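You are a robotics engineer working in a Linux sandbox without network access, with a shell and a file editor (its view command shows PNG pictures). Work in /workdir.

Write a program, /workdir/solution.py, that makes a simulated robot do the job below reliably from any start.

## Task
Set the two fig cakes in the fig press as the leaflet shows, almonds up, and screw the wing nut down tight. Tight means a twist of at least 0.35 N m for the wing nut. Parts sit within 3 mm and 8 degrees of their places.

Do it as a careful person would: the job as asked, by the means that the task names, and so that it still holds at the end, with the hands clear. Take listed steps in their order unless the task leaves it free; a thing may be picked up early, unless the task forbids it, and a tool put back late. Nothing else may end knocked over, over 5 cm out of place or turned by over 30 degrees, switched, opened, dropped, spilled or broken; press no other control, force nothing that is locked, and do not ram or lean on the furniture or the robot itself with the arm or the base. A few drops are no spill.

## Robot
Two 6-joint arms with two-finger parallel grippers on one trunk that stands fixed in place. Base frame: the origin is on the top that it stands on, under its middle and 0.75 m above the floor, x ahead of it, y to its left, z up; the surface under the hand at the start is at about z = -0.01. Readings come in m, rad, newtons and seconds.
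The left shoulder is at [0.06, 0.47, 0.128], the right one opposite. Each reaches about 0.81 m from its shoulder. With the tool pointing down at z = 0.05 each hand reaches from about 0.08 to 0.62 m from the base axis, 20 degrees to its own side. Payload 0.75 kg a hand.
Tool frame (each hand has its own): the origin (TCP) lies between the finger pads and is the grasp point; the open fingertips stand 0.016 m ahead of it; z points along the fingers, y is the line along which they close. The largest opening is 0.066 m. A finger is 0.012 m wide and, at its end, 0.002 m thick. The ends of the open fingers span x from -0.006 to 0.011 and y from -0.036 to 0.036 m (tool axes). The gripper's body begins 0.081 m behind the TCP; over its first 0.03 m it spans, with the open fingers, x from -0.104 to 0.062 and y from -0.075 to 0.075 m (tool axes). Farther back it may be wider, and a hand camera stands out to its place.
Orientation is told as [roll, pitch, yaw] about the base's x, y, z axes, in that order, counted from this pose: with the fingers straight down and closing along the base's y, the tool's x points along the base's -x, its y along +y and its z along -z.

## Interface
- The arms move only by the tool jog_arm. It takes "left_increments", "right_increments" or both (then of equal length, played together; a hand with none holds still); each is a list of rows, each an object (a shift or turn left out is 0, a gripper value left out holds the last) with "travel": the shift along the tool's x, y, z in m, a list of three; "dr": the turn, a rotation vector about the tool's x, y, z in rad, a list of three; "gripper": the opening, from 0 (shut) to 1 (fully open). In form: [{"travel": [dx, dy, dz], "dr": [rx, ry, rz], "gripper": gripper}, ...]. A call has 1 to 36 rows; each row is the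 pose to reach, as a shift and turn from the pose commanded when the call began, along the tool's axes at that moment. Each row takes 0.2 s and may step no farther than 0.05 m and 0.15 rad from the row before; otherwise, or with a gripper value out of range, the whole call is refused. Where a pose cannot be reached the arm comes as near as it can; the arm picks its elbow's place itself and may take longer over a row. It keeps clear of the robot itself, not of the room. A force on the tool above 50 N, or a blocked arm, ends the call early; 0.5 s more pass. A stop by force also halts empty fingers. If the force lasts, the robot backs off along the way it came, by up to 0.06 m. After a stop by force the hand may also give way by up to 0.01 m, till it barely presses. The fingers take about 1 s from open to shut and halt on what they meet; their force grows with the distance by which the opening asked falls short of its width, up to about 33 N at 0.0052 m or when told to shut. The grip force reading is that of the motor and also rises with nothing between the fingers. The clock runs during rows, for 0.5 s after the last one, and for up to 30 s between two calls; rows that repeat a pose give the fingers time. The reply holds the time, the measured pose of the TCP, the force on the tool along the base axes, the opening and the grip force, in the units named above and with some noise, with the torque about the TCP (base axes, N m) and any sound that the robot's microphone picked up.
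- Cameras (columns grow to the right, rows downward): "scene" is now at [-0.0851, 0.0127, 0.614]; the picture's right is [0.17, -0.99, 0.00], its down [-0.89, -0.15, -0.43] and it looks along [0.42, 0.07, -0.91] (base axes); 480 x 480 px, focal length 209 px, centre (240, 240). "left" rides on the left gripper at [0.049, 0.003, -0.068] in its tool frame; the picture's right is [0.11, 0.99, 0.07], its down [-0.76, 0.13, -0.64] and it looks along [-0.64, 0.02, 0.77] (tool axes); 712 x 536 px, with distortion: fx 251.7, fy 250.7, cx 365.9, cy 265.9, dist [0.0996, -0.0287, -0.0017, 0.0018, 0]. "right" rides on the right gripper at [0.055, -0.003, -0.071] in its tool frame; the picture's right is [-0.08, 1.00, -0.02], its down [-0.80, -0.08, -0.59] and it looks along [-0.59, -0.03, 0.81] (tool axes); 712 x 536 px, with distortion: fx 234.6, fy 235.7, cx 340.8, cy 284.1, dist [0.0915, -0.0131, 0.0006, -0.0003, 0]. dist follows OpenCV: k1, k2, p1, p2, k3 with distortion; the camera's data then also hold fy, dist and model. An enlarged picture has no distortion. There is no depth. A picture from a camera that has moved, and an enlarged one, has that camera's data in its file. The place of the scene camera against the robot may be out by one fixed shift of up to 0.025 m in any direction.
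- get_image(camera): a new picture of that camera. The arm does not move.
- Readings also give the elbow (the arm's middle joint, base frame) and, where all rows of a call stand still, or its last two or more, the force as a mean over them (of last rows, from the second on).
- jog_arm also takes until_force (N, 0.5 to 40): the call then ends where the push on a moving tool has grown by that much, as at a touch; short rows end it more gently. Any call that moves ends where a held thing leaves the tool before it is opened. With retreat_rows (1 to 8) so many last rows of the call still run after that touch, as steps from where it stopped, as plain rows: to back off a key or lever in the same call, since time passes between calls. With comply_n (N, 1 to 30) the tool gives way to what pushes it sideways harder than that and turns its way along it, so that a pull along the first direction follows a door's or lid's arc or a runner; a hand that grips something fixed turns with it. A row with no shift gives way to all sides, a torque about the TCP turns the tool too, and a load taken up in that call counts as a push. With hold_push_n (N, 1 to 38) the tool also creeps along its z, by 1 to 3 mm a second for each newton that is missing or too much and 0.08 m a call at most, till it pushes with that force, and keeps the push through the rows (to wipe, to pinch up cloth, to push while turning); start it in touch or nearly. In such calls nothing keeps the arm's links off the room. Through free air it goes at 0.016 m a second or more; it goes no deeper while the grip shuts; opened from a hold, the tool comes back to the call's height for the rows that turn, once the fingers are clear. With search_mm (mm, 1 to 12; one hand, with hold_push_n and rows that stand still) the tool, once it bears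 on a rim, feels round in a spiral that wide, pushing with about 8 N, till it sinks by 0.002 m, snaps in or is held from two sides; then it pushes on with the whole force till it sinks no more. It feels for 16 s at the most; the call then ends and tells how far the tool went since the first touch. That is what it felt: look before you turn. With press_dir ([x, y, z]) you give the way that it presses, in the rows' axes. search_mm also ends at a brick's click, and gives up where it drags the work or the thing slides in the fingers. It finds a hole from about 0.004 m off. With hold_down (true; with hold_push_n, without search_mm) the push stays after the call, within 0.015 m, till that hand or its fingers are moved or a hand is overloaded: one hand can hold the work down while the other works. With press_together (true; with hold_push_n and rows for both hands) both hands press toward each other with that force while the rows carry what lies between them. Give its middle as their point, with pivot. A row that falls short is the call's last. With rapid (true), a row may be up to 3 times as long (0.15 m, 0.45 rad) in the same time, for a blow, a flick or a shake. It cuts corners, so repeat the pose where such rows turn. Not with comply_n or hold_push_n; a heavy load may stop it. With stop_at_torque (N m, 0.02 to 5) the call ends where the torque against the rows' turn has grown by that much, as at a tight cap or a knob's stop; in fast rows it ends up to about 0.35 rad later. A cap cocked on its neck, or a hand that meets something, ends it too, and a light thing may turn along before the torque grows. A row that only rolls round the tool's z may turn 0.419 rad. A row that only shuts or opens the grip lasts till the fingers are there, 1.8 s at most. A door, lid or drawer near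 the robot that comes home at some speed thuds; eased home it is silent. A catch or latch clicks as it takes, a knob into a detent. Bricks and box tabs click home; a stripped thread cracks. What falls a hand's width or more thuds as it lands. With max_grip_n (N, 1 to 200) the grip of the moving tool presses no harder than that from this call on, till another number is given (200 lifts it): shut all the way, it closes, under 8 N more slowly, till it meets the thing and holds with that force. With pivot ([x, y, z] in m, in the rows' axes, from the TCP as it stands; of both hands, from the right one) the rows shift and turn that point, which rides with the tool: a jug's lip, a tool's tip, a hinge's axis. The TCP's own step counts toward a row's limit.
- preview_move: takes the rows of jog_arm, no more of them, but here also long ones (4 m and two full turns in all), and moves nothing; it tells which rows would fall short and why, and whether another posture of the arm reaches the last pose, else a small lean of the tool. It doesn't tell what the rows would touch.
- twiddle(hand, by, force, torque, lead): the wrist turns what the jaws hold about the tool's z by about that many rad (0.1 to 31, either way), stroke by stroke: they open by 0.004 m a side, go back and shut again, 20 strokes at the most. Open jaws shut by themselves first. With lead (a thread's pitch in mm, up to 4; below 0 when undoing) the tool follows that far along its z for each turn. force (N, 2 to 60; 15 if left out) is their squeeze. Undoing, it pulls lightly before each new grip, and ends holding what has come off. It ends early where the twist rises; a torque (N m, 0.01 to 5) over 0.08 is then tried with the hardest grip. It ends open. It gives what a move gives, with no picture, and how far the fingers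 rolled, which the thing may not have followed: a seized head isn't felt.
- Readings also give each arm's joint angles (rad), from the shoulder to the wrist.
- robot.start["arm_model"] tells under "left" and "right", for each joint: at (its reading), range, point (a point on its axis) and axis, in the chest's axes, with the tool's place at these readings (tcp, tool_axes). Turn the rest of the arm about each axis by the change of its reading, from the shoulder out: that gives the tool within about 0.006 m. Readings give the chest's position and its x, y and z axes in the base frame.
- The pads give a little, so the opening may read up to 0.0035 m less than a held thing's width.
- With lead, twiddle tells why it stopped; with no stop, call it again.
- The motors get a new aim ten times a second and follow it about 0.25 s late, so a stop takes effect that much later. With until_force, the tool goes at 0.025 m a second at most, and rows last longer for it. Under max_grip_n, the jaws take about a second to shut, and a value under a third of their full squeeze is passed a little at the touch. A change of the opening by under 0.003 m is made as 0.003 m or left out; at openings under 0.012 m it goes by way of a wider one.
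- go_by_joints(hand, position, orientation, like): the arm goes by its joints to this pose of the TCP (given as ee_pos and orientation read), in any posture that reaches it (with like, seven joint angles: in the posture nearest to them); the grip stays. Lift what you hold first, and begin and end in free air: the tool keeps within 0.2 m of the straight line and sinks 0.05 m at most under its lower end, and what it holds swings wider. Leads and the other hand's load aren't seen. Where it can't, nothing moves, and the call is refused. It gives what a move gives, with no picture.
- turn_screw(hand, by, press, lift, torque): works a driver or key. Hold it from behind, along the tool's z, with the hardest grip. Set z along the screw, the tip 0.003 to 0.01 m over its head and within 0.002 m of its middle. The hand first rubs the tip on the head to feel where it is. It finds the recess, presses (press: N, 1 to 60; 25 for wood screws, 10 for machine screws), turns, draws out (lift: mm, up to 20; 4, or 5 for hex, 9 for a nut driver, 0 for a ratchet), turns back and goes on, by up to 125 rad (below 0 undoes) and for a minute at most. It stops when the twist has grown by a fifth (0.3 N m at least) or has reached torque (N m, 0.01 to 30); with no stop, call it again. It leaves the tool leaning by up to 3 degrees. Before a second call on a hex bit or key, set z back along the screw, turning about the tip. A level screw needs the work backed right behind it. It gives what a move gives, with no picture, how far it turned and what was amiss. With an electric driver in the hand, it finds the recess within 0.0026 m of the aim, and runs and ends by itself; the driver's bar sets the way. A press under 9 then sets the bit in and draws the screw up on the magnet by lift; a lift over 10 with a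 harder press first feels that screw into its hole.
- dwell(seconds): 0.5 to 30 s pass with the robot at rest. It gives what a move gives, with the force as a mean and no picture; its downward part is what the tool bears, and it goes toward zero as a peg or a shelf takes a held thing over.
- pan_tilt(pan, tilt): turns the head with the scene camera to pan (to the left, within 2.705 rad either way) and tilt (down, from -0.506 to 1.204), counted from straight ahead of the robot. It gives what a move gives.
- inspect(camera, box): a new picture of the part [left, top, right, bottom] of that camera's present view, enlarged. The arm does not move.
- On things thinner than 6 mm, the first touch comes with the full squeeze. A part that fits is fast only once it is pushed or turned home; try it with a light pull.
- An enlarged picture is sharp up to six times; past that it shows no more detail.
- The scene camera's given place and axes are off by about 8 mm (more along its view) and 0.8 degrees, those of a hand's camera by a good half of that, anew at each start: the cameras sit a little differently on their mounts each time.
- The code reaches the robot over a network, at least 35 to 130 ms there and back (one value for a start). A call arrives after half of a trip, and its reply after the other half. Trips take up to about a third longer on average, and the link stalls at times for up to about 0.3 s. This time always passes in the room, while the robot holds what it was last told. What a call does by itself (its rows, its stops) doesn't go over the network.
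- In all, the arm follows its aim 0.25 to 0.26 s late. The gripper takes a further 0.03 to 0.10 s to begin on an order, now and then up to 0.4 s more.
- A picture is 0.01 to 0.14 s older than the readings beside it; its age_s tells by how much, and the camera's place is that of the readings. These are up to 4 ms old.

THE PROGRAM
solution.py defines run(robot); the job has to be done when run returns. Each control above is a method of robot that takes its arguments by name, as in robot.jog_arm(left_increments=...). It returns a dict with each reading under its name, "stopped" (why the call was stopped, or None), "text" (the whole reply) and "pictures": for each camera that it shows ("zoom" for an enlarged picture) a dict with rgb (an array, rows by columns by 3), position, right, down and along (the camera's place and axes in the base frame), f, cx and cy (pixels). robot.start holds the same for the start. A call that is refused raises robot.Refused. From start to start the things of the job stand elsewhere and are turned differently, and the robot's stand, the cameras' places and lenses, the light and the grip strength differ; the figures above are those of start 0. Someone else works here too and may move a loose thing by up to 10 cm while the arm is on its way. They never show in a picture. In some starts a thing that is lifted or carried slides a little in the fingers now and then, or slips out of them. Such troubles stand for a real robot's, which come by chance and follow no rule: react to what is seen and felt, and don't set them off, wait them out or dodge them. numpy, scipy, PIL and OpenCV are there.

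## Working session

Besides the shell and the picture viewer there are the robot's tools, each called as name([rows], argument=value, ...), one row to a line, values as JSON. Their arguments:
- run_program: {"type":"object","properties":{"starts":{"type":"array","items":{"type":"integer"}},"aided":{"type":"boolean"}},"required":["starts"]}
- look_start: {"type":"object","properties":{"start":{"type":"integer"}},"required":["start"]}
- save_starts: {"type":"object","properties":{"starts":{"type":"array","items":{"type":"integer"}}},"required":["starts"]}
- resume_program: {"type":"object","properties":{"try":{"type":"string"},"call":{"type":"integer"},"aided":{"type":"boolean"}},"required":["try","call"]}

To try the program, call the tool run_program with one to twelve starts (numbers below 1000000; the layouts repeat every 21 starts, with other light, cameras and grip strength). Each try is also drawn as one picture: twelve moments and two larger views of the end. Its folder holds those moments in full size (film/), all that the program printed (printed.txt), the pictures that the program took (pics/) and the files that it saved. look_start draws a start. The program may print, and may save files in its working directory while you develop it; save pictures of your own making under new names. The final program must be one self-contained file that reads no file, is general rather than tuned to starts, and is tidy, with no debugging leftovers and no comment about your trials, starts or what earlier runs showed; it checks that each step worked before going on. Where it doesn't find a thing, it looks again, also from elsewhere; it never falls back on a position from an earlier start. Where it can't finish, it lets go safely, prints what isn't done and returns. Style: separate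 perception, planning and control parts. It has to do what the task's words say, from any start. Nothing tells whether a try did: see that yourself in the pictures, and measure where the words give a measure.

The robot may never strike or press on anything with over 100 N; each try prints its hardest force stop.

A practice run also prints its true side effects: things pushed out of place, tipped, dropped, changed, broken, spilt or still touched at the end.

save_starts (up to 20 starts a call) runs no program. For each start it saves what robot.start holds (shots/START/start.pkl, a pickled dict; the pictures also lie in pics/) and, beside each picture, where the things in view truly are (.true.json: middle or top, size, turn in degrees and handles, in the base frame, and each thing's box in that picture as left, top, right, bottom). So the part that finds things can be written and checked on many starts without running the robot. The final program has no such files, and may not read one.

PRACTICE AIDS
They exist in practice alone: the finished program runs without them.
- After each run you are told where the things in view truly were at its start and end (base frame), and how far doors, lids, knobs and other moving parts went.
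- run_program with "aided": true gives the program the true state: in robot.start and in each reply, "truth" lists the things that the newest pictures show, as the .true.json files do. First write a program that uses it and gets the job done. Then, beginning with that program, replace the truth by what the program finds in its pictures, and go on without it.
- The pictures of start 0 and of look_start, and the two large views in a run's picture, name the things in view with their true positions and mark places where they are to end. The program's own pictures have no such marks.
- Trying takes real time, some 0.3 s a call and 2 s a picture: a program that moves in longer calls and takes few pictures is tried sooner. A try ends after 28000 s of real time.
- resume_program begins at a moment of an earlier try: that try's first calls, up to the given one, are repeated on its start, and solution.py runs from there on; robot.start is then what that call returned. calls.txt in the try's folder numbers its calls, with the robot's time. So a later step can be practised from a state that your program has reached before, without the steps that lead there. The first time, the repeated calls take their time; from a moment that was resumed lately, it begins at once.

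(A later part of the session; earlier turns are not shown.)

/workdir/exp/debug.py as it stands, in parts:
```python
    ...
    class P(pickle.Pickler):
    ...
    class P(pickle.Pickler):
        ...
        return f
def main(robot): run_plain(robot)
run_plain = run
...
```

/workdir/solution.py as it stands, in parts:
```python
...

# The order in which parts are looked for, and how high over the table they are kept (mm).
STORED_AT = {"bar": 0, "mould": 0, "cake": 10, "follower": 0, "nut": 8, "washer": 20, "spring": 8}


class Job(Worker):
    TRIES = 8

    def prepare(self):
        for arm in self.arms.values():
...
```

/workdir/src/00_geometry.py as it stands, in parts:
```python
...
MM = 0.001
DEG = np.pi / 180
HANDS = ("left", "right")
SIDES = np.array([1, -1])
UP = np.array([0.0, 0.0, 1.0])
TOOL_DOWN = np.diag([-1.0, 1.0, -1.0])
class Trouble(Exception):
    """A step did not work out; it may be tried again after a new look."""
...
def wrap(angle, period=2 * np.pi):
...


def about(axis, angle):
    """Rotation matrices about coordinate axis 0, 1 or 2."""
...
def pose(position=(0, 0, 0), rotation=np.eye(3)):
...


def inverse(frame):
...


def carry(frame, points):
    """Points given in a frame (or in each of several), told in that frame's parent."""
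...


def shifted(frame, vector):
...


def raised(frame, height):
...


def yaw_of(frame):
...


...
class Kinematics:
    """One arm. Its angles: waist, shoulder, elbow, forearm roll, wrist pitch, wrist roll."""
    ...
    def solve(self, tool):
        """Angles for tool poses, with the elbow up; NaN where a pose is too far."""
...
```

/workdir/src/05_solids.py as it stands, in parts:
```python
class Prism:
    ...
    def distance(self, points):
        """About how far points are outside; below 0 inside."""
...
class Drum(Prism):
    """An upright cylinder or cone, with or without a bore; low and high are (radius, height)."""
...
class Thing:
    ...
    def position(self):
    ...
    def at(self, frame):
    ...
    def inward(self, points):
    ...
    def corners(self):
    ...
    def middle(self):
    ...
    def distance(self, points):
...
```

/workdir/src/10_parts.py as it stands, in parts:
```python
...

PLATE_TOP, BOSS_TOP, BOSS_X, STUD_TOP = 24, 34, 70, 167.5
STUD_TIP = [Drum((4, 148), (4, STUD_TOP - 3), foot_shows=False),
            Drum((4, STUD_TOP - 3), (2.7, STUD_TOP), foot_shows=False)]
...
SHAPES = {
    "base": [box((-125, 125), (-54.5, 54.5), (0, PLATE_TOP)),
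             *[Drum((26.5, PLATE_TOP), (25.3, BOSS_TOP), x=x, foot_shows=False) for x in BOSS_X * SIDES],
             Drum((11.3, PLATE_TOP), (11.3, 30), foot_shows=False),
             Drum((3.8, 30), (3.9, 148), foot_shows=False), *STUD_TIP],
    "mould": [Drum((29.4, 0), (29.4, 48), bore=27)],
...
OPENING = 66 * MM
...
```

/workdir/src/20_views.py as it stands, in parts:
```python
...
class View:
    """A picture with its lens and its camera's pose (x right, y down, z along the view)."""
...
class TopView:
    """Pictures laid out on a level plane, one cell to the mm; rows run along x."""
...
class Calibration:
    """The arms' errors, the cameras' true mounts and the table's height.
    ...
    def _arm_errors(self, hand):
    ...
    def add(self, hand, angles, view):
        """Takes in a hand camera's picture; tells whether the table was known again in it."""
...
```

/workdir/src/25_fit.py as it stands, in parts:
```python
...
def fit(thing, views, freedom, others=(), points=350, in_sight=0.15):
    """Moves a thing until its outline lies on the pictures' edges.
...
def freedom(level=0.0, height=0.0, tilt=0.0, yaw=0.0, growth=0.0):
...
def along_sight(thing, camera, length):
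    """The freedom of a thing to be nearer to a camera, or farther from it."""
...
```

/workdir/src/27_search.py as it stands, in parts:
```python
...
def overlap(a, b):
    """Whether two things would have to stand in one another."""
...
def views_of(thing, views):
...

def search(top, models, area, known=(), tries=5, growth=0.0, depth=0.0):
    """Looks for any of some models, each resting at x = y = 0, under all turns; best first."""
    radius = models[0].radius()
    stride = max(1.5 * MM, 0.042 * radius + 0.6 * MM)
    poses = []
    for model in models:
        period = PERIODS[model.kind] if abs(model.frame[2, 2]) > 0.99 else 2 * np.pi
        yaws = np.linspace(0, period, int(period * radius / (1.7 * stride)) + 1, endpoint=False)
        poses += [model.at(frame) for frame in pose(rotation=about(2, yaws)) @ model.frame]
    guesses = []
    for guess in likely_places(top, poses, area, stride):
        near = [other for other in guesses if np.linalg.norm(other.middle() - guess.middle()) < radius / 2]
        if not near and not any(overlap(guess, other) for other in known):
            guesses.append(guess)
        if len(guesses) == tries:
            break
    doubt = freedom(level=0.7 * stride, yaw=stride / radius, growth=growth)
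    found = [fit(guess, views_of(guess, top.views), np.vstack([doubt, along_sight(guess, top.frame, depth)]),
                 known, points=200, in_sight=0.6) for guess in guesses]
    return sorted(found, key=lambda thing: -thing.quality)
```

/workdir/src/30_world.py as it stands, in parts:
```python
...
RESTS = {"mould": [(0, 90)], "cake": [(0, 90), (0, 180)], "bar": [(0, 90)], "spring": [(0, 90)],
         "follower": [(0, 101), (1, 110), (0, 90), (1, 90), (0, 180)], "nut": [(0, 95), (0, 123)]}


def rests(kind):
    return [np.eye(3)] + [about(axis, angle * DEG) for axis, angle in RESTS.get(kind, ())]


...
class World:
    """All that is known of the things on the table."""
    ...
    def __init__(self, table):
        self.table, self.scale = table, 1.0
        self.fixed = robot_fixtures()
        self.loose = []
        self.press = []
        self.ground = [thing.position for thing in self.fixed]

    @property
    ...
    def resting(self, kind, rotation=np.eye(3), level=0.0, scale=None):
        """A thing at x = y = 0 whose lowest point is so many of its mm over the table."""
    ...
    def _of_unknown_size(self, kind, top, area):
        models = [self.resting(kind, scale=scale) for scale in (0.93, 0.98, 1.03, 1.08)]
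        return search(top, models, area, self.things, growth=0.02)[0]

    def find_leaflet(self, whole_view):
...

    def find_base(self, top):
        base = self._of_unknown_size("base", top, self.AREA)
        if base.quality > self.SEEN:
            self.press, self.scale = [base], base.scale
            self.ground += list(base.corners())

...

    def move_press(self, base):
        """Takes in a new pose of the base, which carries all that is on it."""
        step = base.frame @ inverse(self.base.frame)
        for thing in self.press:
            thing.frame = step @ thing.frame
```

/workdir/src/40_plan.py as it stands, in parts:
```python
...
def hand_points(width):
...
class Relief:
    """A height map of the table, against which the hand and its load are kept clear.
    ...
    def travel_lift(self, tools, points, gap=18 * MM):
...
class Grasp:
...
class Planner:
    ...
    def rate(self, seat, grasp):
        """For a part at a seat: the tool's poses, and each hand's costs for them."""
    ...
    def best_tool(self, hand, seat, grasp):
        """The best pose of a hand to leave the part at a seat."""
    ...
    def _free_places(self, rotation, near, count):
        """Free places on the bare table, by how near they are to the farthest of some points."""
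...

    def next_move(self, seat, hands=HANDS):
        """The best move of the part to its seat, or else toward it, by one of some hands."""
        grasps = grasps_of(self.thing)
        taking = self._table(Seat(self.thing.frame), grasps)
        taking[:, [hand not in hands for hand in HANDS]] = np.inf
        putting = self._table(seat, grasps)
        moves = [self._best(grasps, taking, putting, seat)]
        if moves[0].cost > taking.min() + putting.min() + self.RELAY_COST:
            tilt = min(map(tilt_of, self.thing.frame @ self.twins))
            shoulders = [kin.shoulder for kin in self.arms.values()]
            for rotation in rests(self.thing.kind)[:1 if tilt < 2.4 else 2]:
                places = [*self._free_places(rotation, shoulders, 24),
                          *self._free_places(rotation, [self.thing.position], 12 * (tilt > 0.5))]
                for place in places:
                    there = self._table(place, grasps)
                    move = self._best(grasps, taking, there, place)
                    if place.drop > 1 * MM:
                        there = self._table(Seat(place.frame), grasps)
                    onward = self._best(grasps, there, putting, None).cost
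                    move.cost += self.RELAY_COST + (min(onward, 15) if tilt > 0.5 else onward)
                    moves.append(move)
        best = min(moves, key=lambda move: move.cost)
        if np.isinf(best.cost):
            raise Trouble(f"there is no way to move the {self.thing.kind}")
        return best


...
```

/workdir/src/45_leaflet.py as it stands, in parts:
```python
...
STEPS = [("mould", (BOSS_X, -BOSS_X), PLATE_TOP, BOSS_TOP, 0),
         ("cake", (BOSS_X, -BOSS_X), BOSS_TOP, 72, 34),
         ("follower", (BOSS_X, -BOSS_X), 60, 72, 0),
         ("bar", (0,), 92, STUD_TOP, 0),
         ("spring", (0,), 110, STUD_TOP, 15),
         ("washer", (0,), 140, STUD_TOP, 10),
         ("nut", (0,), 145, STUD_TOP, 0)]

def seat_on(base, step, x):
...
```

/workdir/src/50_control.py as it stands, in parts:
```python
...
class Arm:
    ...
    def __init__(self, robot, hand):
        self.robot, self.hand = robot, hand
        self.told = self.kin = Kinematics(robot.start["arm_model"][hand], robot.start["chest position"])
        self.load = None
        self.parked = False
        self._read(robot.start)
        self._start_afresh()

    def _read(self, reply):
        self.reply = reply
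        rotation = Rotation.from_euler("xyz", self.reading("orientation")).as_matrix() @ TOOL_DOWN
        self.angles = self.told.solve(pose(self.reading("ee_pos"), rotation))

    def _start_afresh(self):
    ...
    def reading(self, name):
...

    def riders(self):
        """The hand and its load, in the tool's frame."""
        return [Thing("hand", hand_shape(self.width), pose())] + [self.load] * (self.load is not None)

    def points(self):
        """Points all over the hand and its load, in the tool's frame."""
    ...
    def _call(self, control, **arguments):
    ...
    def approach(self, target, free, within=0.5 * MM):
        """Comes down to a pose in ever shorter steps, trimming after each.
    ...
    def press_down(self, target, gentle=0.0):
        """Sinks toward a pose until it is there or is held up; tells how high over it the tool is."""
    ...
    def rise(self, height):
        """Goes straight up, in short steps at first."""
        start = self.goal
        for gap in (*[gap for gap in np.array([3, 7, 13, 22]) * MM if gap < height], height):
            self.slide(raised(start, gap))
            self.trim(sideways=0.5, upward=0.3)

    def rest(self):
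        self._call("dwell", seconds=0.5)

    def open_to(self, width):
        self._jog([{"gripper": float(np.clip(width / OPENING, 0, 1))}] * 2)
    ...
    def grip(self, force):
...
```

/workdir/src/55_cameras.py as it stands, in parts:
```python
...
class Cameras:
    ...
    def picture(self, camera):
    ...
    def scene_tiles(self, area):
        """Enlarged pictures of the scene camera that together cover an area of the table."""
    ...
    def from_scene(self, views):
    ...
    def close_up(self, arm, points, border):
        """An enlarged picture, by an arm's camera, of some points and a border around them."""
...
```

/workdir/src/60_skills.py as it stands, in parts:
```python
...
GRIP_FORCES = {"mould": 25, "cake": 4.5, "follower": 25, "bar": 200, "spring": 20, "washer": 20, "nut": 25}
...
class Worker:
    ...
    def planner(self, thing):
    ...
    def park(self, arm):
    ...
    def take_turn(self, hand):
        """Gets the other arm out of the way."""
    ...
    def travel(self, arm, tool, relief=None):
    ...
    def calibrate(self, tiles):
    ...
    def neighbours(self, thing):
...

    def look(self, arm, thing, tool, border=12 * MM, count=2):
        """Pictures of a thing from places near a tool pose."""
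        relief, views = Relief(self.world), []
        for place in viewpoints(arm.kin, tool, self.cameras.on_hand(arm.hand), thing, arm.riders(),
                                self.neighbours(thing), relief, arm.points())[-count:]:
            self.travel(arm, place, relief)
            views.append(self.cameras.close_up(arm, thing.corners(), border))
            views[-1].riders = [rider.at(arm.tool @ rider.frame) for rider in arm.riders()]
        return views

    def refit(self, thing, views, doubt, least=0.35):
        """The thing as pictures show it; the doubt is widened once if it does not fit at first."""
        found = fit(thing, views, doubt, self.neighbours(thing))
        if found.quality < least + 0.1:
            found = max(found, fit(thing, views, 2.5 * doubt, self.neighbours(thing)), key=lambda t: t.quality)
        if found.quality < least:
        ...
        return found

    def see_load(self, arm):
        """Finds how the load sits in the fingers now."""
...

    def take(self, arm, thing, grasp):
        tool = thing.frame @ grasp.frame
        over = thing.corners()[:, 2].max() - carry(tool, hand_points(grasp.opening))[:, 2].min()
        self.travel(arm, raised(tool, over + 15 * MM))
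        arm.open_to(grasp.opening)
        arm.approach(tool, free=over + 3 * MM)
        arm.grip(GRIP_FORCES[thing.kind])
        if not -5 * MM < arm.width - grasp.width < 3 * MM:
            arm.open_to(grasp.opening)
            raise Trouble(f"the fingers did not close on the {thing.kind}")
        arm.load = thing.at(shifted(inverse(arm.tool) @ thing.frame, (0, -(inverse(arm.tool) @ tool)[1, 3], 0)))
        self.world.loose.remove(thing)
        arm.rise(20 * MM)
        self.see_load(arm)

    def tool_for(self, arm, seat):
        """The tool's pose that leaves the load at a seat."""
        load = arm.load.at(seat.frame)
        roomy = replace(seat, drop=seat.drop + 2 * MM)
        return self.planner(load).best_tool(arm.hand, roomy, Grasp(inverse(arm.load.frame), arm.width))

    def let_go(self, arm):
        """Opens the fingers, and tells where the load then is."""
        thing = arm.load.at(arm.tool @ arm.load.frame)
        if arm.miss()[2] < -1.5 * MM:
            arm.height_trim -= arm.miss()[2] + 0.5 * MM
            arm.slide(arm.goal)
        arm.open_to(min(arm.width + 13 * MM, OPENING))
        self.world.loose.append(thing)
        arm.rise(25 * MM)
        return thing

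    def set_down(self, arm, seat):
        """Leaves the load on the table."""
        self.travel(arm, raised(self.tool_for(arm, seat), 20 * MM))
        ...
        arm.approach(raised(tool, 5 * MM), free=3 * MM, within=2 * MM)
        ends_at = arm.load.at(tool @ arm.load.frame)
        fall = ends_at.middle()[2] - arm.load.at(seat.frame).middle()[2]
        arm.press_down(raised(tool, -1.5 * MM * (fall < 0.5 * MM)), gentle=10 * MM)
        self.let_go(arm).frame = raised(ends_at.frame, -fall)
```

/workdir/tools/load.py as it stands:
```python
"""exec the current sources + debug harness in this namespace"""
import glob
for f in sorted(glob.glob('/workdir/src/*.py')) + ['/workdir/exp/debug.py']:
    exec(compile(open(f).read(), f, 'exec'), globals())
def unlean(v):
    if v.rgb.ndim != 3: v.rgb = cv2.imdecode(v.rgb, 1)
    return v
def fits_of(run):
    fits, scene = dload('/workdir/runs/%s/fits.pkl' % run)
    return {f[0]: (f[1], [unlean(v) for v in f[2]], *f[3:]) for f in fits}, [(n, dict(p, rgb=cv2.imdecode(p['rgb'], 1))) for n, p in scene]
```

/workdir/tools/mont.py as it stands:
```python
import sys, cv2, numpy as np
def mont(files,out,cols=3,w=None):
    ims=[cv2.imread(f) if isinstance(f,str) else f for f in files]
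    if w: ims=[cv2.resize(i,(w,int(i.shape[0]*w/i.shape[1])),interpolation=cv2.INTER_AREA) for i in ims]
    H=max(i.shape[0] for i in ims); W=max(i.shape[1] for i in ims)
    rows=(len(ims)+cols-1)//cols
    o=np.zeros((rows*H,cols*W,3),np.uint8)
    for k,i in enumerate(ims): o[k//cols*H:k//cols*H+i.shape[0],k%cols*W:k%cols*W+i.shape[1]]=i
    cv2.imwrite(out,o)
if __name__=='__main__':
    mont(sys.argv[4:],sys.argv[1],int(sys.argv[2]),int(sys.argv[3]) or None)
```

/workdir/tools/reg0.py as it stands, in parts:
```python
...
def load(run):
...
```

```bash
cd /workdir && python3 - <<'EOF'
import re
def sub(f,a,b,n=1):
    s=open(f).read(); assert s.count(a)>=1,(f,a); open(f,'w').write(s.replace(a,b) if n==0 else s.replace(a,b,n))
sub('src/10_parts.py','PLATE_TOP, BOSS_TOP, BOSS_X, STUD_TOP = 24, 34, 70, 167.5','PLATE_TOP, BOSS_TOP, BOSS_X, STUD_TOP = 28, 35, 70, 167.5')
sub('src/10_parts.py','''             Drum((11.3, PLATE_TOP), (11.3, 30), foot_shows=False),
             Drum((3.8, 30), (3.9, 148)''','''             Drum((11.3, PLATE_TOP), (11.3, 32), foot_shows=False),
             Drum((3.8, 32), (3.9, 148)''')
sub('src/27_search.py','''def search(top, models, area, known=(), tries=5, growth=0.0, depth=0.0):
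    """Looks for any of some models, each resting at x = y = 0, under all turns; best first."""''','''def search(top, models, area, known=(), tries=5, growth=0.0, depth=0.0, settle=None):
    """Looks for any of some models, each resting at x = y = 0, under all turns; best first.

    settle, if given, moves a first guess along the line of sight onto what lies under it.
    """''')
sub('src/27_search.py','''        near = [other for other in guesses''','''        guess = settle(guess, top.frame[:3, 3]) if settle else guess
        near = [other for other in guesses''')
s=open('src/30_world.py').read()
i=s.index('    def find_base(self, top):'); j=s.index('    def move_press')
s=s[:i]+'''    def survey(self, top):
        """Takes in a look over the table: keeps what stands as it stood, and searches for the rest."""
        self._find_base(top)
        self.loose = [thing for thing in self.loose if self._still_stands(top, thing)]
        for kind, level in STORED_AT.items():
            self._find_parts(top, [self.resting(kind, level=level)])
        for kind, carries in BOARDS.items():
            places = [thing.position[:2] for thing in self.loose if thing.kind in carries]
            if places and not any(thing.kind == kind for thing in self.fixed):
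                area = np.median(places, axis=0) - 0.05 * SIDES[:, None]
                self.fixed.append(self._of_unknown_size(kind, top, area))

    def survey_again(self, top):
        self._find_base(top)
        self.loose = [thing for thing in self.loose if self._still_stands(top, thing)]
        for kind in STORED_AT:
            self._find_parts(top, [self.resting(kind, rotation) for rotation in rests(kind)], self._settled)

    def missing(self, kind):
        return COUNTS[kind] - sum(thing.kind == kind for thing in self.things)

    def _still_stands(self, top, thing):
        doubt = np.vstack([freedom(level=1.5 * MM, yaw=1 * DEG), along_sight(thing, top.frame, 3 * MM)])
        return fit(thing, views_of(thing, top.views), doubt, self.things, points=200).quality > 0.33

    def _find_base(self, top):
        if self.press and self._still_stands(top, self.base):
            return
        models = [self.resting("base", scale=scale) for scale in ([self.scale] if self.press else SCALES)]
        base = search(top, models, self.AREA, self.fixed, growth=0.0 if self.press else 0.02)[0]
        if base.quality < self.SEEN - 0.1 * bool(self.press):
            raise Trouble("the press was not found")
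        if self.press:
            spin = wrap(yaw_of(base.frame) - yaw_of(self.base.frame), np.pi)
            self.move_press(base.at(pose(base.position, about(2, spin) @ self.base.frame[:3, :3])))
        else:
            self.press, self.scale = [base], base.scale
        self.ground += list(base.corners())

    def _settled(self, thing, eye):
        """A thing that seems to lie on the table, moved toward the eye onto the slab that it lies on."""
        sight = eye - thing.middle()
        for slab in [self.base] + [board for board in self.fixed if board.kind in BOARDS]:
            thickness = slab.solids[0].corners[:, 2].max()
            moved_up = thing.at(shifted(thing.frame, sight * thickness * slab.scale * MM / sight[2]))
            if slab.solids[0].distance(slab.inward(moved_up.middle()) * (1, 1, 0) + UP) < 0:
                return moved_up
        return thing

    def _find_parts(self, top, models, settle=None):
        kind = models[0].kind
        if not self.missing(kind):
            return
        tries = self.missing(kind) + (7 if settle else 3)
        for thing in search(top, models, self.AREA, self.things, tries, depth=4 * MM, settle=settle):
            taken = any(overlap(thing, other) for other in self.loose + self.mirages)
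            if self.missing(kind) and thing.quality > self.SEEN and not taken:
                self.loose.append(thing)
                self.ground += list(thing.corners())

'''+s[j:]
s=s.replace("for scale in (0.93, 0.98, 1.03, 1.08)]","for scale in SCALES]").replace("        self.press = []\n","        self.press = []\n        self.mirages = []\n")
s=s.replace('''

def rests(kind):''','''# The order in which parts are looked for, and how high over the table they are kept (mm).
STORED_AT = {"bar": 0, "mould": 0, "cake": 10, "follower": 0, "nut": 8, "washer": 20, "spring": 8}
COUNTS = {"bar": 1, "mould": 2, "cake": 2, "follower": 2, "nut": 1, "washer": 1, "spring": 1}
BOARDS = {"fig board": ["cake"], "peg board": ["spring", "washer", "nut"]}
SCALES = (0.93, 0.98, 1.03, 1.08)


def rests(kind):''',1).replace('(0, 123)]}\n# The','(0, 123)]}\n\n# The')
open('src/30_world.py','w').write(s)
sub('src/45_leaflet.py','''BOSS_TOP, 72, 34),
         ("follower", (BOSS_X, -BOSS_X), 60, 72, 0),
         ("bar", (0,), 92, STUD_TOP, 0),
         ("spring", (0,), 110, STUD_TOP, 15),
         ("washer", (0,), 140, STUD_TOP, 10),
         ("nut", (0,), 145, STUD_TOP, 0)]''','''BOSS_TOP, 76, 34),
         ("follower", (BOSS_X, -BOSS_X), 61, 76, 0),
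         ("bar", (0,), 93, STUD_TOP, 0),
         ("spring", (0,), 111, STUD_TOP, 15),
         ("washer", (0,), 141, STUD_TOP, 10),
         ("nut", (0,), 146, STUD_TOP, 0)]''')
EOF
cat > src/80_job.py <<'EOF'
# ======================================================================================
# The job
# ======================================================================================

class Job(Worker):
    SETBACKS = 12

    def prepare(self):
        for arm in self.arms.values():
            self.park(arm)
        whole = self.cameras.picture("scene")
        tiles = self.cameras.scene_tiles(World.AREA)
        self.world = World(self.calibrate(tiles))
        self.cameras.from_scene([whole, *tiles])
        self.world.find_leaflet(whole)
        self.world.survey(TopView(tiles, self.world.table))

    def survey(self):
        for arm in self.arms.values():
            self.park(arm)
        self.world.survey_again(TopView(self.cameras.scene_tiles(World.AREA), self.world.table))

    def recover(self):
        """Backs out, leaves on the table what a hand still holds, and looks at everything anew."""
        for arm in self.arms.values():
            if not arm.parked:
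                self.back_out(arm)
                if arm.load:
                    self.set_down(arm, self.planner(arm.load).place_near(arm.hand, arm.tool, arm.grasp()))
                arm.open_to(OPENING)
        self.survey()

    def locate(self, arm, thing, tool):
        doubt = np.vstack([freedom(level=2 * MM, height=1 * MM, yaw=3 * DEG),
                           along_sight(thing, self.cameras.calibration.scene_camera, 4 * MM)])
        arm.open_to(OPENING)
        thing.frame = self.refit(thing, self.look(arm, thing, raised(tool, 45 * MM), 20 * MM), doubt, True).frame

    def aim_at_seat(self, arm, step, x):
        """Looks at what will guide the load, and tells the seat as this arm's camera sees it."""
        world, kind = self.world, step[0]
        seat = seat_on(world.base, step, x)
        tool = raised(self.tool_for(arm, seat), 20 * MM)
        doubt = freedom(level=1.5 * MM, height=1 * MM)
        if kind == "mould":
            boss = replace(world.base, solids=[SHAPES["base"][1 if x > 0 else 2]])
            views = self.look(arm, boss, tool, 45 * MM)
            world.move_press(self.refit(world.base, views, freedom(1.5 * MM, 1 * MM, yaw=0.5 * DEG)))
            return seat_on(world.base, step, x)
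        if x:
            guide = min((thing for thing in world.press if thing.kind == "mould"),
                        key=lambda thing: np.linalg.norm(thing.position - seat.frame[:3, 3]))
            meant = guide.at(seat_on(world.base, STEPS[0], x).frame)
        else:
            guide = meant = replace(world.base, kind="stud", solids=STUD_TIP)
        found = self.refit(guide, self.look(arm, guide, tool), doubt)
        return replace(seat, frame=shifted(seat.frame, found.middle() - meant.middle()))

    def present(self, arm, step, x):
        """Brings the load just over what guides it; tells its seat, and the tool's pose to let go at."""
        seat = self.aim_at_seat(arm, step, x)
        for last in (False, True):
            tool = self.tool_for(arm, seat)
            entry = raised(tool, seat.entry - self.fall(arm, tool, seat))
            self.travel(arm, raised(entry, 20 * MM))
            if not last:
                self.see_load(arm)
        arm.approach(raised(entry, 1.5 * MM), free=7 * MM, within=0.4 * MM)
        return seat, tool

    def insert(self, arm, step, x):
        for _ in range(3):
            seat, tool = self.present(arm, step, x)
            if step[0] == "nut":
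                return self.screw(arm, seat, tool)
            if arm.press_down(raised(tool, -1.5 * MM * (self.fall(arm, tool, seat) < 0.5 * MM)), 8 * MM) < 5.5 * MM:
                thing = self.let_go(arm)
                thing.frame = shifted(thing.frame, thing.at(seat.frame).middle() - thing.middle())
                return self.check(arm, thing, seat)
            self.back_out(arm)
        raise Trouble(f"the {step[0]} did not go in")

    def check(self, arm, thing, seat):
        self.travel(arm, arm.goal)
        arm.open_to(OPENING)
        found = self.refit(thing, self.look(arm, thing, arm.goal), freedom(1 * MM, 1.5 * MM, 1.5 * DEG, 3 * DEG), True)
        thing.frame = found.frame
        off = found.middle() - thing.at(seat.frame).middle()
        if np.linalg.norm(off) > 4 * MM:
            raise Trouble(f"the {thing.kind} does not sit in its place")
        self.world.loose.remove(thing)
        self.world.press.append(thing)

    def fill(self, step, x):
        for _ in range(4):
            seat = seat_on(self.world.base, step, x)
            side = np.sign(seat.frame[1, 3] - self.world.base.position[1])
            parts = [thing for thing in self.world.loose if thing.kind == step[0]]
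            if not parts:
                raise Trouble(f"no {step[0]} was found")
            thing = max(parts, key=lambda thing: side * thing.position[1])
            move = self.planner(thing).next_move(seat)
            arm = self.take_turn(move.hand)
            self.locate(arm, thing, thing.frame @ move.grasp.frame)
            move = self.planner(thing).next_move(seat, [move.hand])
            self.take(arm, thing, move.grasp)
            if move.seat is seat:
                return self.insert(arm, step, x)
            self.set_down(arm, move.seat)
        raise Trouble(f"the {step[0]} does not get to the press")

    def screw(self, arm, seat, entry):
        raise SystemError("stop")

    def work(self):
        self.prepare()
        todo, setbacks = [(step, x) for step in STEPS for x in step[1]], 0
        while todo and setbacks < self.SETBACKS:
            try:
                self.fill(*todo[0])
                todo.pop(0)
            except Trouble as trouble:
                print(f"Setback: {trouble}.")
                setbacks += 1
                self.recover()


def run(robot):
    Job(robot).work()
EOF
python3 - <<'EOF'
def sub(f,a,b,n=1):
    s=open(f).read(); assert s.count(a)>=1,(f,a); open(f,'w').write(s.replace(a,b) if n==0 else s.replace(a,b,n))
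f='/workdir/src/60_skills.py'
s=open(f).read()
i=s.index('    def refit('); j=s.index('    def see_load')
s=s[:i]+'''    def refit(self, thing, views, doubt, may_lean=False):
        """The thing as pictures show it; a much wider doubt is tried too, and kept if it fits better."""
        others = self.neighbours(thing)
        found = fit(thing, views, doubt, others)
        if found.quality < 0.6:
            wide = np.vstack([2.5 * doubt, freedom(tilt=7 * DEG * may_lean)])
            strayed = fit(thing, views, wide, others)
            if strayed.quality > found.quality + 0.06:
                found = fit(strayed, views, wide / 3, others)
        latest = found if len(views) == 1 else fit(found, views[-1:], freedom(level=0.3 * MM), others, 150)
        if found.quality < 0.33 or latest.quality < 0.25:
            raise Trouble(f"the {thing.kind} is not where it was expected")
        return found

'''+s[j:]
i=s.index('    def take('); j=s.index('    def let_go')
s=s[:i]+'''    def take(self, arm, thing, grasp):
        tool = thing.frame @ grasp.frame
        over = thing.corners()[:, 2].max() - carry(tool, hand_points(grasp.opening))[:, 2].min()
        self.travel(arm, raised(tool, over + 15 * MM))
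        thing.frame = self.refit(thing, [self.glance(arm, thing)], freedom(level=0.7 * MM)).frame
        tool = thing.frame @ grasp.frame
        arm.open_to(grasp.opening)
        arm.approach(tool, free=over + 3 * MM)
        arm.grip(GRIP_FORCES[thing.kind])
        if not -5 * MM < arm.width - grasp.width < 3 * MM:
            arm.open_to(grasp.opening)
            raise Trouble(f"the fingers did not close on the {thing.kind}")
        arm.hold(thing.at(shifted(inverse(arm.tool) @ thing.frame, (0, -(inverse(arm.tool) @ tool)[1, 3], 0))))
        self.world.loose.remove(thing)
        arm.rise(20 * MM)
        self.see_load(arm)

    def back_out(self, arm):
        """Rises until the hand and its load are clear of everything."""
        arm.rest()
        lift = Relief(self.world).travel_lift(arm.goal, arm.points())
        if lift > 1 * MM:
            arm.rise(lift)

    def tool_for(self, arm, seat):
        """The tool's pose that leaves the load at a seat, or as near over it as the hand can come."""
        roomy = replace(seat, drop=seat.drop + 2 * MM)
        return self.planner(arm.load.at(seat.frame)).best_tool(arm.hand, roomy, arm.grasp())

    @staticmethod
    def fall(arm, tool, seat):
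        return arm.load.at(tool @ arm.load.frame).middle()[2] - arm.load.at(seat.frame).middle()[2]

'''+s[j:]
s=s.replace('''            views.append(self.cameras.close_up(arm, thing.corners(), border))
            views[-1].riders = [rider.at(arm.tool @ rider.frame) for rider in arm.riders()]
        return views
''','''            views.append(self.glance(arm, thing, border))
        return views
''').replace('''    def look(self, arm, thing, tool, border=12 * MM, count=2):''','''    def glance(self, arm, thing, border=12 * MM):
        """A picture of a thing from where the hand is."""
        view = self.cameras.close_up(arm, thing.corners(), border)
        view.riders = [rider.at(arm.tool @ rider.frame) for rider in arm.riders()]
        return view

    def look(self, arm, thing, tool, border=12 * MM):''').replace("arm.points())[-count:]:","arm.points()):")
s=s.replace('''        ends_at = arm.load.at(tool @ arm.load.frame)
        fall = ends_at.middle()[2] - arm.load.at(seat.frame).middle()[2]
''','''        fall, frame = self.fall(arm, tool, seat), tool @ arm.load.frame
''').replace("raised(ends_at.frame, -fall)","raised(frame, -fall)")
open(f,'w').write(s)
f='/workdir/src/50_control.py'
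sub(f,'''        self.load = None
        self.parked''','''        self.load, self.held_width = None, 0.0
        self.parked''')
sub(f,'''        self.angles = self.told.solve(pose(self.reading("ee_pos"), rotation))
''','''        self.angles = self.told.solve(pose(self.reading("ee_pos"), rotation))
''')
sub(f,'''    def riders(self):''','''    def hold(self, load):
        """Takes note of a thing in the fingers, given in the tool's frame."""
        self.load, self.held_width = load, self.width

    def grasp(self):
        return Grasp(inverse(self.load.frame), self.width)

    def _check_load(self):
        if self.load and self.width < 0.5 * self.held_width:
            lost, self.load = self.load, None
            raise Trouble(f"the {lost.kind} slipped out of the {self.hand} hand")

    def riders(self):''')
sub(f,'''            self._start_afresh()
        return self.reply["stopped"]''','''            self._start_afresh()
        self._check_load()
        return self.reply["stopped"]''')
sub(f,'''        self._call("dwell", seconds=0.5)
''','''        self._call("dwell", seconds=0.5)
        self._check_load()
''')
sub(f,'''        for gap in (*[gap for gap in np.array([3, 7, 13, 22]) * MM if gap < height], height):''','''        for gap in (*[gap for gap in np.array([3, 7, 13, 22, 35, 50]) * MM if gap < height], height):''')
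f='/workdir/src/40_plan.py'
sub(f,'''    def next_move(self''','''    def place_near(self, hand, tool, grasp):
        """A free place at which a hand can leave the part as it holds it."""
        options = [(self.rate(place, grasp)[1][HANDS.index(hand)].min() + 3 * number, place)
                   for number, rotation in enumerate(rests(self.thing.kind)[:2])
                   for near in ([tool[:3, 3]], [tool[:3, 3], self.arms[hand].shoulder])
                   for place in self._free_places(rotation, near, 25)]
        cost, place = min(options, key=lambda option: option[0], default=(np.inf, None))
        if np.isinf(cost):
            raise Trouble(f"there is no free place for the {self.thing.kind}")
        return place

    def next_move(self''')
sub('/workdir/exp/debug.py',"def main(robot): run_plain(robot)","Job.SETBACKS = 4\ndef main(robot): run_plain(robot)")
EOF
./build.sh exp/debug.py
```

```text
(no output)
```

run_program(starts=[5,8,1,2], aided=true)

```text
start 5: the program ran to its end; ended at 149 s after 87 calls; force stops 0; side effects: none; picture: runs/013_start5/film.png
truly, at the start (base frame, m): press base middle [0.142, 0.02, 0.076], turned -95.0 degrees; steel mould middle [0.117, 0.328, 0.016], turned -62.0 degrees; fig cake middle [0.307, 0.242, 0.017], turned -8.0 degrees; wooden follower middle [0.277, -0.097, 0.015], turned -109.0 degrees; steel mould middle [0.09, 0.23, 0.016], turned -134.0 degrees; fig cake middle [0.298, 0.149, 0.017], turned 9.0 degrees; wooden follower middle [0.235, -0.263, 0.015], turned -39.0 degrees; press bar middle [0.327, -0.174, 0.001], turned -99.0 degrees; press spring middle [0.134, -0.173, 0.015], turned -115.0 degrees; brass washer middle [0.133, -0.237, 0.015], turned -106.0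 degrees; wing nut middle [0.126, -0.302, 0.013], turned -37.0 degrees; stoneware crock middle [0.415, -0.457, 0.06], turned -145.0 degrees; fig board middle [0.301, 0.194, -0.002], turned -80.0 degrees; leaflet middle [0.498, 0.332, 0.121], turned -92.0 degrees; peg board middle [0.133, -0.237, 0.004], turned -91.0 degrees
truly, at the end (base frame, m): press base middle [0.142, 0.02, 0.076], turned -95.0 degrees; steel mould middle [0.117, 0.328, 0.016], turned -62.0 degrees; fig cake middle [0.307, 0.242, 0.017], turned -8.0 degrees; wooden follower middle [0.277, -0.097, 0.015], turned -109.0 degrees; steel mould middle [0.09, 0.23, 0.016], turned -134.0 degrees; fig cake middle [0.298, 0.149, 0.017], turned 9.0 degrees; wooden follower middle [0.235, -0.263, 0.015], turned -39.0 degrees; press bar middle [0.327, -0.174, 0.001], turned -99.0 degrees; press spring middle [0.134, -0.173, 0.015], turned -115.0 degrees; brass washer middle [0.133, -0.237, 0.015], turned -106.0 degrees; wing nut middle [0.126, -0.302, 0.013], turned -37.0 degrees; fig board middle [0.301, 0.194, -0.002], turned -80.0 degrees; stoneware crock middle [0.415, -0.457, 0.06], turned -145.0 degrees; leaflet middle [0.498, 0.332, 0.121], turned -92.0 degrees; peg board middle [0.133, -0.237, 0.004], turned -91.0 degrees
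                                           ~~~^^^^^^^^^^^^^^^^^^^^^^^^^^^^^^^^^^^^^^^^^^^^^^^^^^^^^^^^^
TypeError: install.<locals>.fit1() takes from 3 to 4 positional arguments but 5 were given
  87  end t=156 cpu=37

start 8: the program ran to its end; ended at 147 s after 92 calls; force stops 0; side effects: none; picture: runs/013_start8/film.png
truly, at the start (base frame, m): press base middle [0.217, 0.069, 0.072], turned -95.0 degrees; steel mould middle [0.101, 0.306, 0.016], turned -55.0 degrees; fig cake middle [0.164, -0.14, 0.016], turned 153.0 degrees; wooden follower middle [0.173, 0.332, 0.015], turned -91.0 degrees; steel mould middle [0.313, -0.149, 0.016], turned -77.0 degrees; fig cake middle [0.164, -0.231, 0.016], turned 48.0 degrees; wooden follower middle [0.3, -0.24, 0.015], turned -49.0 degrees; press bar middle [0.391, -0.117, 0.002], turned -102.0 degrees; press spring middle [0.319, 0.421, 0.015], turned 88.0 degrees; brass washer middle [0.325, 0.346, 0.014], turned 85.0 degrees; wing nut middle [0.355, 0.281, 0.013], turned 94.0 degrees; leaflet middle [0.517, 0.387, 0.129], turned -100.0 degrees; peg board middle [0.325, 0.346, 0.005], turned -81.0 degrees; fig board middle [0.153, -0.185, -0.002], turned -87.0 degrees
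truly, at the end (base frame, m): press base middle [0.217, 0.069, 0.072], turned -95.0 degrees; steel mould middle [0.101, 0.306, 0.016], turned -55.0 degrees; fig cake middle [0.164, -0.14, 0.016], turned 153.0 degrees; wooden follower middle [0.173, 0.332, 0.015], turned -91.0 degrees; steel mould middle [0.313, -0.149, 0.016], turned -77.0 degrees; fig cake middle [0.164, -0.231, 0.016], turned 48.0 degrees; wooden follower middle [0.3, -0.24, 0.015], turned -49.0 degrees; press bar middle [0.391, -0.117, 0.002], turned -102.0 degrees; press spring middle [0.319, 0.421, 0.015], turned 88.0 degrees; brass washer middle [0.325, 0.346, 0.014], turned 85.0 degrees; wing nut middle [0.355, 0.281, 0.013], turned 94.0 degrees; peg board middle [0.325, 0.346, 0.005], turned -81.0 degrees; leaflet middle [0.517, 0.387, 0.129], turned -100.0 degrees; fig board middle [0.153, -0.185, -0.002], turned -87.0 degrees
                                           ~~~^^^^^^^^^^^^^^^^^^^^^^^^^^^^^^^^^^^^^^^^^^^^^^^^^^^^^^^^^
TypeError: install.<locals>.fit1() takes from 3 to 4 positional arguments but 5 were given
  92  end t=160 cpu=37

start 1: the program ran to its end; ended at 63 s after 50 calls; force stops 0; side effects: none; picture: runs/013_start1/film.png
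truly, at the start (base frame, m): press base middle [0.202, 0.14, 0.075], turned -78.0 degrees; steel mould middle [0.314, -0.142, 0.015], turned -54.0 degrees; fig cake middle [0.196, -0.159, 0.015], turned 131.0 degrees; wooden follower middle [0.121, 0.34, 0.014], turned -106.0 degrees; steel mould middle [0.316, -0.063, 0.015], turned -68.0 degrees; fig cake middle [0.195, -0.246, 0.015], turned 70.0 degrees; wooden follower middle [0.03, 0.318, 0.014], turned 10.0 degrees; press bar middle [0.409, -0.091, 0.0], turned -93.0 degrees; press spring middle [0.303, 0.465, 0.014], turned 153.0 degrees; brass washer middle [0.291, 0.41, 0.014], turned -77.0 degrees; wing nut middle [0.319, 0.33, 0.012], turned 109.0 degrees; peg board middle [0.291, 0.41, 0.003], turned -75.0 degrees; leaflet middle [0.484, 0.513, 0.121], turned -73.0 degrees; stoneware crock middle [0.539, -0.238, 0.067], turned -89.0 degrees; fig board middle [0.195, -0.203, -0.004], turned -72.0 degrees
truly, at the end (base frame, m): press base middle [0.202, 0.14, 0.075], turned -78.0 degrees; steel mould middle [0.314, -0.142, 0.015], turned -54.0 degrees; fig cake middle [0.196, -0.159, 0.015], turned 131.0 degrees; wooden follower middle [0.121, 0.34, 0.014], turned -106.0 degrees; steel mould middle [0.316, -0.063, 0.015], turned -68.0 degrees; fig cake middle [0.195, -0.246, 0.015], turned 70.0 degrees; wooden follower middle [0.03, 0.318, 0.014], turned 10.0 degrees; press bar middle [0.409, -0.091, 0.0], turned -93.0 degrees; press spring middle [0.303, 0.465, 0.014], turned 153.0 degrees; brass washer middle [0.291, 0.41, 0.014], turned -77.0 degrees; wing nut middle [0.319, 0.33, 0.012], turned 109.0 degrees; peg board middle [0.291, 0.41, 0.003], turned -75.0 degrees; leaflet middle [0.484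, 0.513, 0.121], turned -73.0 degrees; fig board middle [0.195, -0.203, -0.004], turned -72.0 degrees
    raise Trouble(f"the {hand} hand's camera could not be calibrated")
<run_path>.Trouble: the left hand's camera could not be calibrated
  50  end t=57 cpu=7

start 2: the program ran to its end; ended at 148 s after 87 calls; force stops 0; side effects: none; picture: runs/013_start2/film.png
truly, at the start (base frame, m): press base middle [0.31, 0.1, 0.068], turned -103.0 degrees; steel mould middle [0.275, -0.055, 0.013], turned -128.0 degrees; fig cake middle [0.394, 0.39, 0.013], turned 149.0 degrees; wooden follower middle [0.224, 0.306, 0.012], turned -114.0 degrees; steel mould middle [0.155, 0.27, 0.013], turned -98.0 degrees; fig cake middle [0.343, 0.3, 0.013], turned 53.0 degrees; wooden follower middle [0.29, -0.205, 0.012], turned -39.0 degrees; press bar middle [0.438, -0.097, -0.001], turned -80.0 degrees; press spring middle [0.18, -0.048, 0.012], turned 136.0 degrees; brass washer middle [0.165, -0.131, 0.011], turned -92.0 degrees; wing nut middle [0.143, -0.195, 0.01], turned 33.0 degrees; peg board middle [0.165, -0.131, 0.001], turned -93.0 degrees; fig board middle [0.367, 0.351, -0.005], turned -110.0 degrees; leaflet middle [0.66, 0.288, 0.12], turned -97.0 degrees
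truly, at the end (base frame, m): press base middle [0.31, 0.1, 0.068], turned -103.0 degrees; steel mould middle [0.275, -0.055, 0.013], turned -128.0 degrees; fig cake middle [0.394, 0.39, 0.013], turned 149.0 degrees; wooden follower middle [0.224, 0.306, 0.012], turned -114.0 degrees; steel mould middle [0.155, 0.27, 0.013], turned -98.0 degrees; fig cake middle [0.343, 0.3, 0.013], turned 53.0 degrees; wooden follower middle [0.29, -0.205, 0.012], turned -39.0 degrees; press bar middle [0.438, -0.097, -0.001], turned -80.0 degrees; press spring middle [0.18, -0.048, 0.012], turned 136.0 degrees; brass washer middle [0.165, -0.131, 0.011], turned -92.0 degrees; wing nut middle [0.143, -0.195, 0.01], turned 33.0 degrees; fig board middle [0.367, 0.351, -0.005], turned -110.0 degrees; peg board middle [0.165, -0.131, 0.001], turned -93.0 degrees
                                           ~~~^^^^^^^^^^^^^^^^^^^^^^^^^^^^^^^^^^^^^^^^^^^^^^^^^^^^^^^^^
TypeError: install.<locals>.fit1() takes from 3 to 4 positional arguments but 5 were given
  87  end t=173 cpu=34
```

```bash
cd /workdir && sed -i 's/others, 150)/others, points=150)/' src/60_skills.py && ls runs/013_start1/pics | tr '\n' ' ' | cut -c1-900; python3 tools/mont.py pics/m1.jpg 3 520 $(ls runs/013_start1/pics/*scene.png | head -1) $(ls runs/013_start1/pics/*zoom*.png | sed -n '6p;7p') $(ls runs/013_start1/pics/*left.png | sed -n '2,4p')
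```

```text
000_left.json 000_left.png 000_right.json 000_right.png 000_scene.json 000_scene.png 006_scene.json 006_scene.png 007_zoom.json 007_zoom.png 008_zoom.json 008_zoom.png 009_zoom.json 009_zoom.png 010_zoom.json 010_zoom.png 011_zoom.json 011_zoom.png 012_zoom.json 012_zoom.png 013_zoom.json 013_zoom.png 014_zoom.json 014_zoom.png 015_zoom.json 015_zoom.png 016_zoom.json 016_zoom.png 017_zoom.json 017_zoom.png 018_zoom.json 018_zoom.png 019_zoom.json 019_zoom.png 020_zoom.json 020_zoom.png 021_zoom.json 021_zoom.png 026_left.json 026_left.png 030_left.json 030_left.png 034_left.json 034_left.png 038_left.json 038_left.png 042_left.json 042_left.png 046_left.json 046_left.png 050_left.json 050_left.png 054_left.json 054_left.png 058_left.json 058_left.png 
```

View /workdir/pics/m1.jpg

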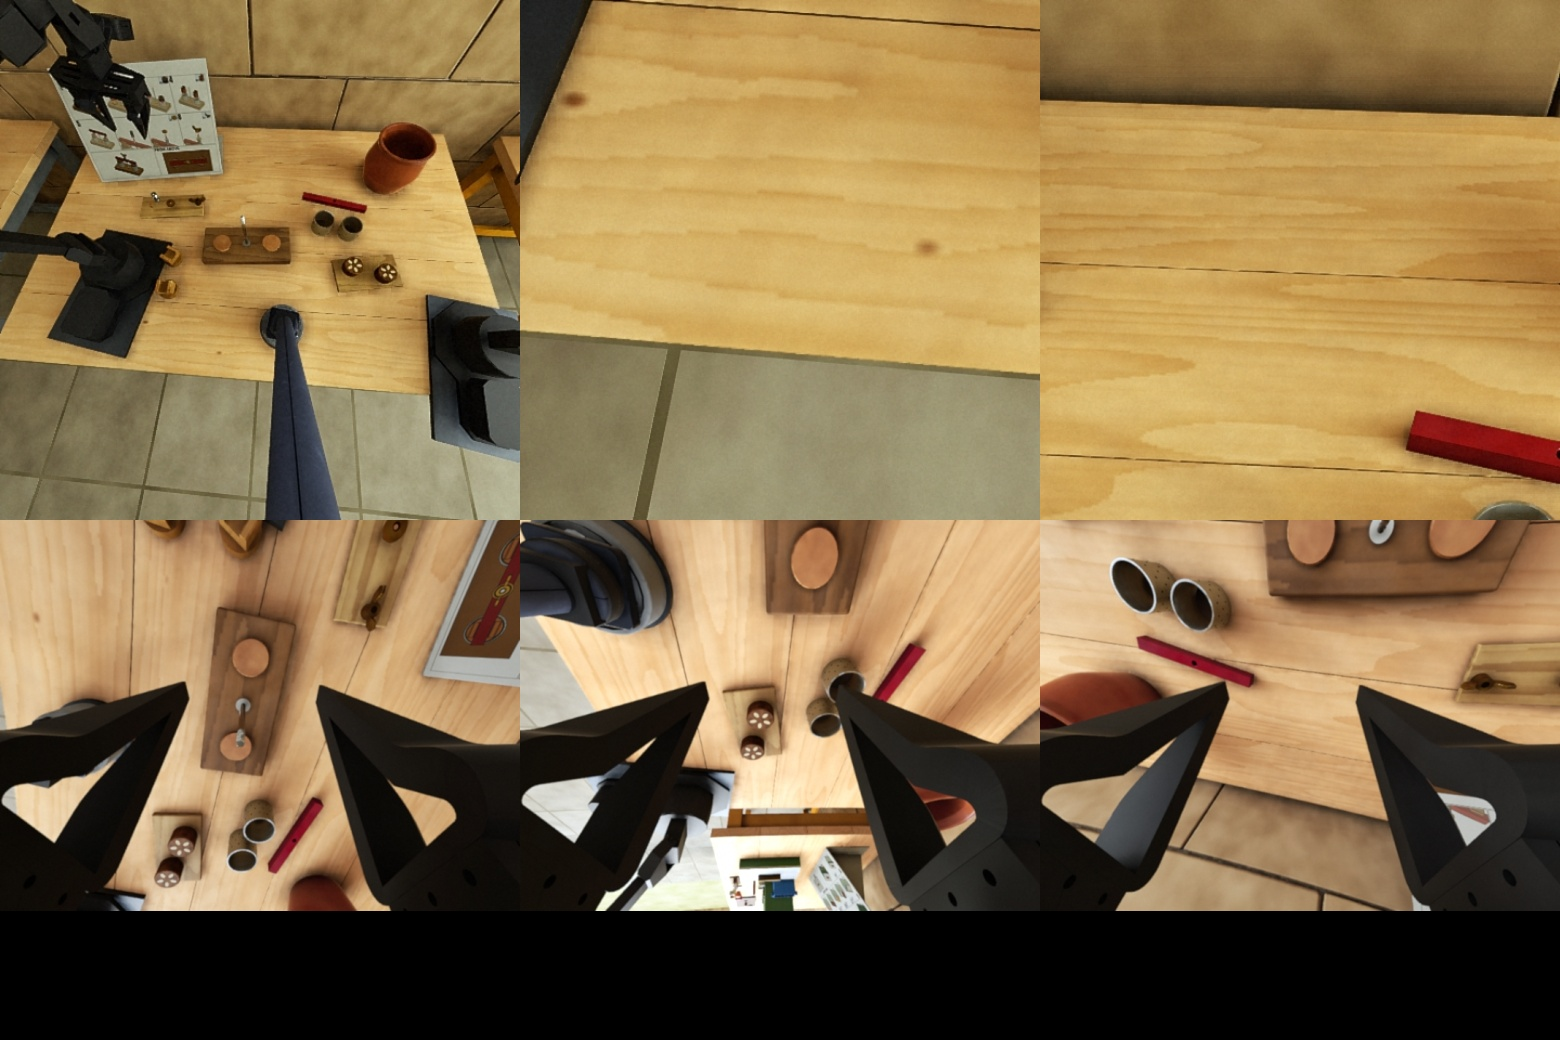

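```bash
cd /workdir && cat runs/013_start1/pics/026_left.json | cut -c1-600; cat >> tools/load.py <<'EOF'
import json, os
def pic(f):
    d = json.load(open(f[:-4] + '.json')); d['rgb'] = cv2.imread(f)[..., ::-1]; return d
def calib_inputs(run):
    """scene view, tiles, and for each hand (angles, view) of the calibration, from a run's pictures"""
    n = int(run.split('start')[1]); P = sorted(glob.glob('/workdir/runs/%s/pics/*.png' % run), key=lambda f: int(os.path.basename(f).split('_')[0]))
    f = '/workdir/runs/%s/start.pkl' % run
    st = pickle.load(open(f if os.path.exists(f) else '/workdir/shots/%d/start.pkl' % n, 'rb'))
    kin = {h: Kinematics(st['arm_model'][h], st['chest position']) for h in HANDS}
    first = [i for i, f in enumerate(P) if f.endswith('left.png')][1]
    tiles = [View(pic(f)) for f in P[:first] if 'zoom' in f]; whole = View(pic([f for f in P if 'scene' in f][1])); shots = []
    for h in HANDS:
        tool = pose(st[h + '_ee_pos'], Rotation.from_euler('xyz', st[h + '_orientation']).as_matrix() @ TOOL_DOWN)
        views = [View(pic(f)) for f in P if f.endswith(h + '.png')]; mount = inverse(tool) @ views[0].told
        shots += [(h, kin[h].solve(v.told @ inverse(mount)), v) for v in views[1:]]
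    return kin, whole, tiles, shots
EOF
cat > /tmp/t1.py <<'EOF'
exec(open('/workdir/tools/load.py').read())
kin, whole, tiles, shots = calib_inputs(sys.argv[1])
fh=cv2.findHomography
def spy(a,b,*r,**k):
    o=fh(a,b,*r,**k); ag=o[1][:,0]>0; print('   n',len(a),'agree',ag.sum(),'shift',np.median((b-a)[ag],axis=0) if ag.any() else None); return o
cv2.findHomography=spy
c=Calibration(kin,tiles)
for h,a,v in shots:
    print(h,c.add(h,a,v), (c._arm_errors(h)[:6]/DEG))
cv2.imwrite('/workdir/pics/m1.jpg',np.clip(128+50*c.reference,0,255))
EOF
OMP_NUM_THREADS=1 python3 /tmp/t1.py 013_start1
```

```text
{"position": [0.1821, 0.2206, 0.3208], "right": [0.8956, 0.4435, -0.0358], "down": [0.4333, -0.8509, 0.297], "along": [0.1013, -0.2814, -0.9543], "f": 279.8, "cx": 353.1, "cy": 280.0, "fy": 280.4, "dist": [0.0469, -0.001, 0.001, -0.0013, 0], "model": "radial", "age_s": 0.111}
   n 278 agree 100 shift [  2.9 -18.9]
   n 246 agree 17 shift [-0.2 -4.5]
   n 246 agree 90 shift [  5.6 -33.5]
left False [0. 0. 0. 0. 0. 0.]
   n 227 agree 56 shift [ -3.  -33.3]
   n 226 agree 21 shift [-12.5 -27.3]
   n 227 agree 63 shift [  8.9 -44.6]
left False [0. 0. 0. 0. 0. 0.]
   n 226 agree 49 shift [  0.7 -17.8]
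   n 245 agree 25 shift [  8.9 -16.3]
   n 228 agree 39 shift [  0.1 -11.2]
left False [0. 0. 0. 0. 0. 0.]
   n 249 agree 103 shift [ -0.1 -38. ]
   n 233 agree 32 shift [ 25.7 -32.3]
   n 230 agree 84 shift [-13.9 -50.5]
left False [0. 0. 0. 0. 0. 0.]
   n 181 agree 12 shift [-6.3 37.1]
   n 185 agree 10 shift [  8.3 -40.1]
   n 191 agree 10 shift [ 17.3 -12.6]
left False [0. 0. 0. 0. 0. 0.]
   n 121 agree 64 shift [  1.8 -30.4]
   n 168 agree 121 shift [ 0.2 -0.5]
left True [-1.5 -0.4 -0.5  5.2 -2.4  0.6]
   n 391 agree 309 shift [ 3.6 -6.2]
   n 452 agree 356 shift [-0.   0.1]
left True [-1.8 -0.2 -0.2  5.2 -2.1  0.9]
   n 416 agree 367 shift [-2.6 -6.8]
   n 476 agree 406 shift [ 0. -0.]
left True [-1.6 -0.1 -0.5  5.2 -2.4  1.2]
   n 267 agree 201 shift [1.9 1.7]
   n 271 agree 190 shift [-0.   0.6]
left True [-1.4 -0.  -0.8  5.5 -2.5  1.4][ WARN:0@6.134] global loadsave.cpp:1063 imwrite_ Unsupported depth image for selected encoder is fallbacked to CV_8U.
```

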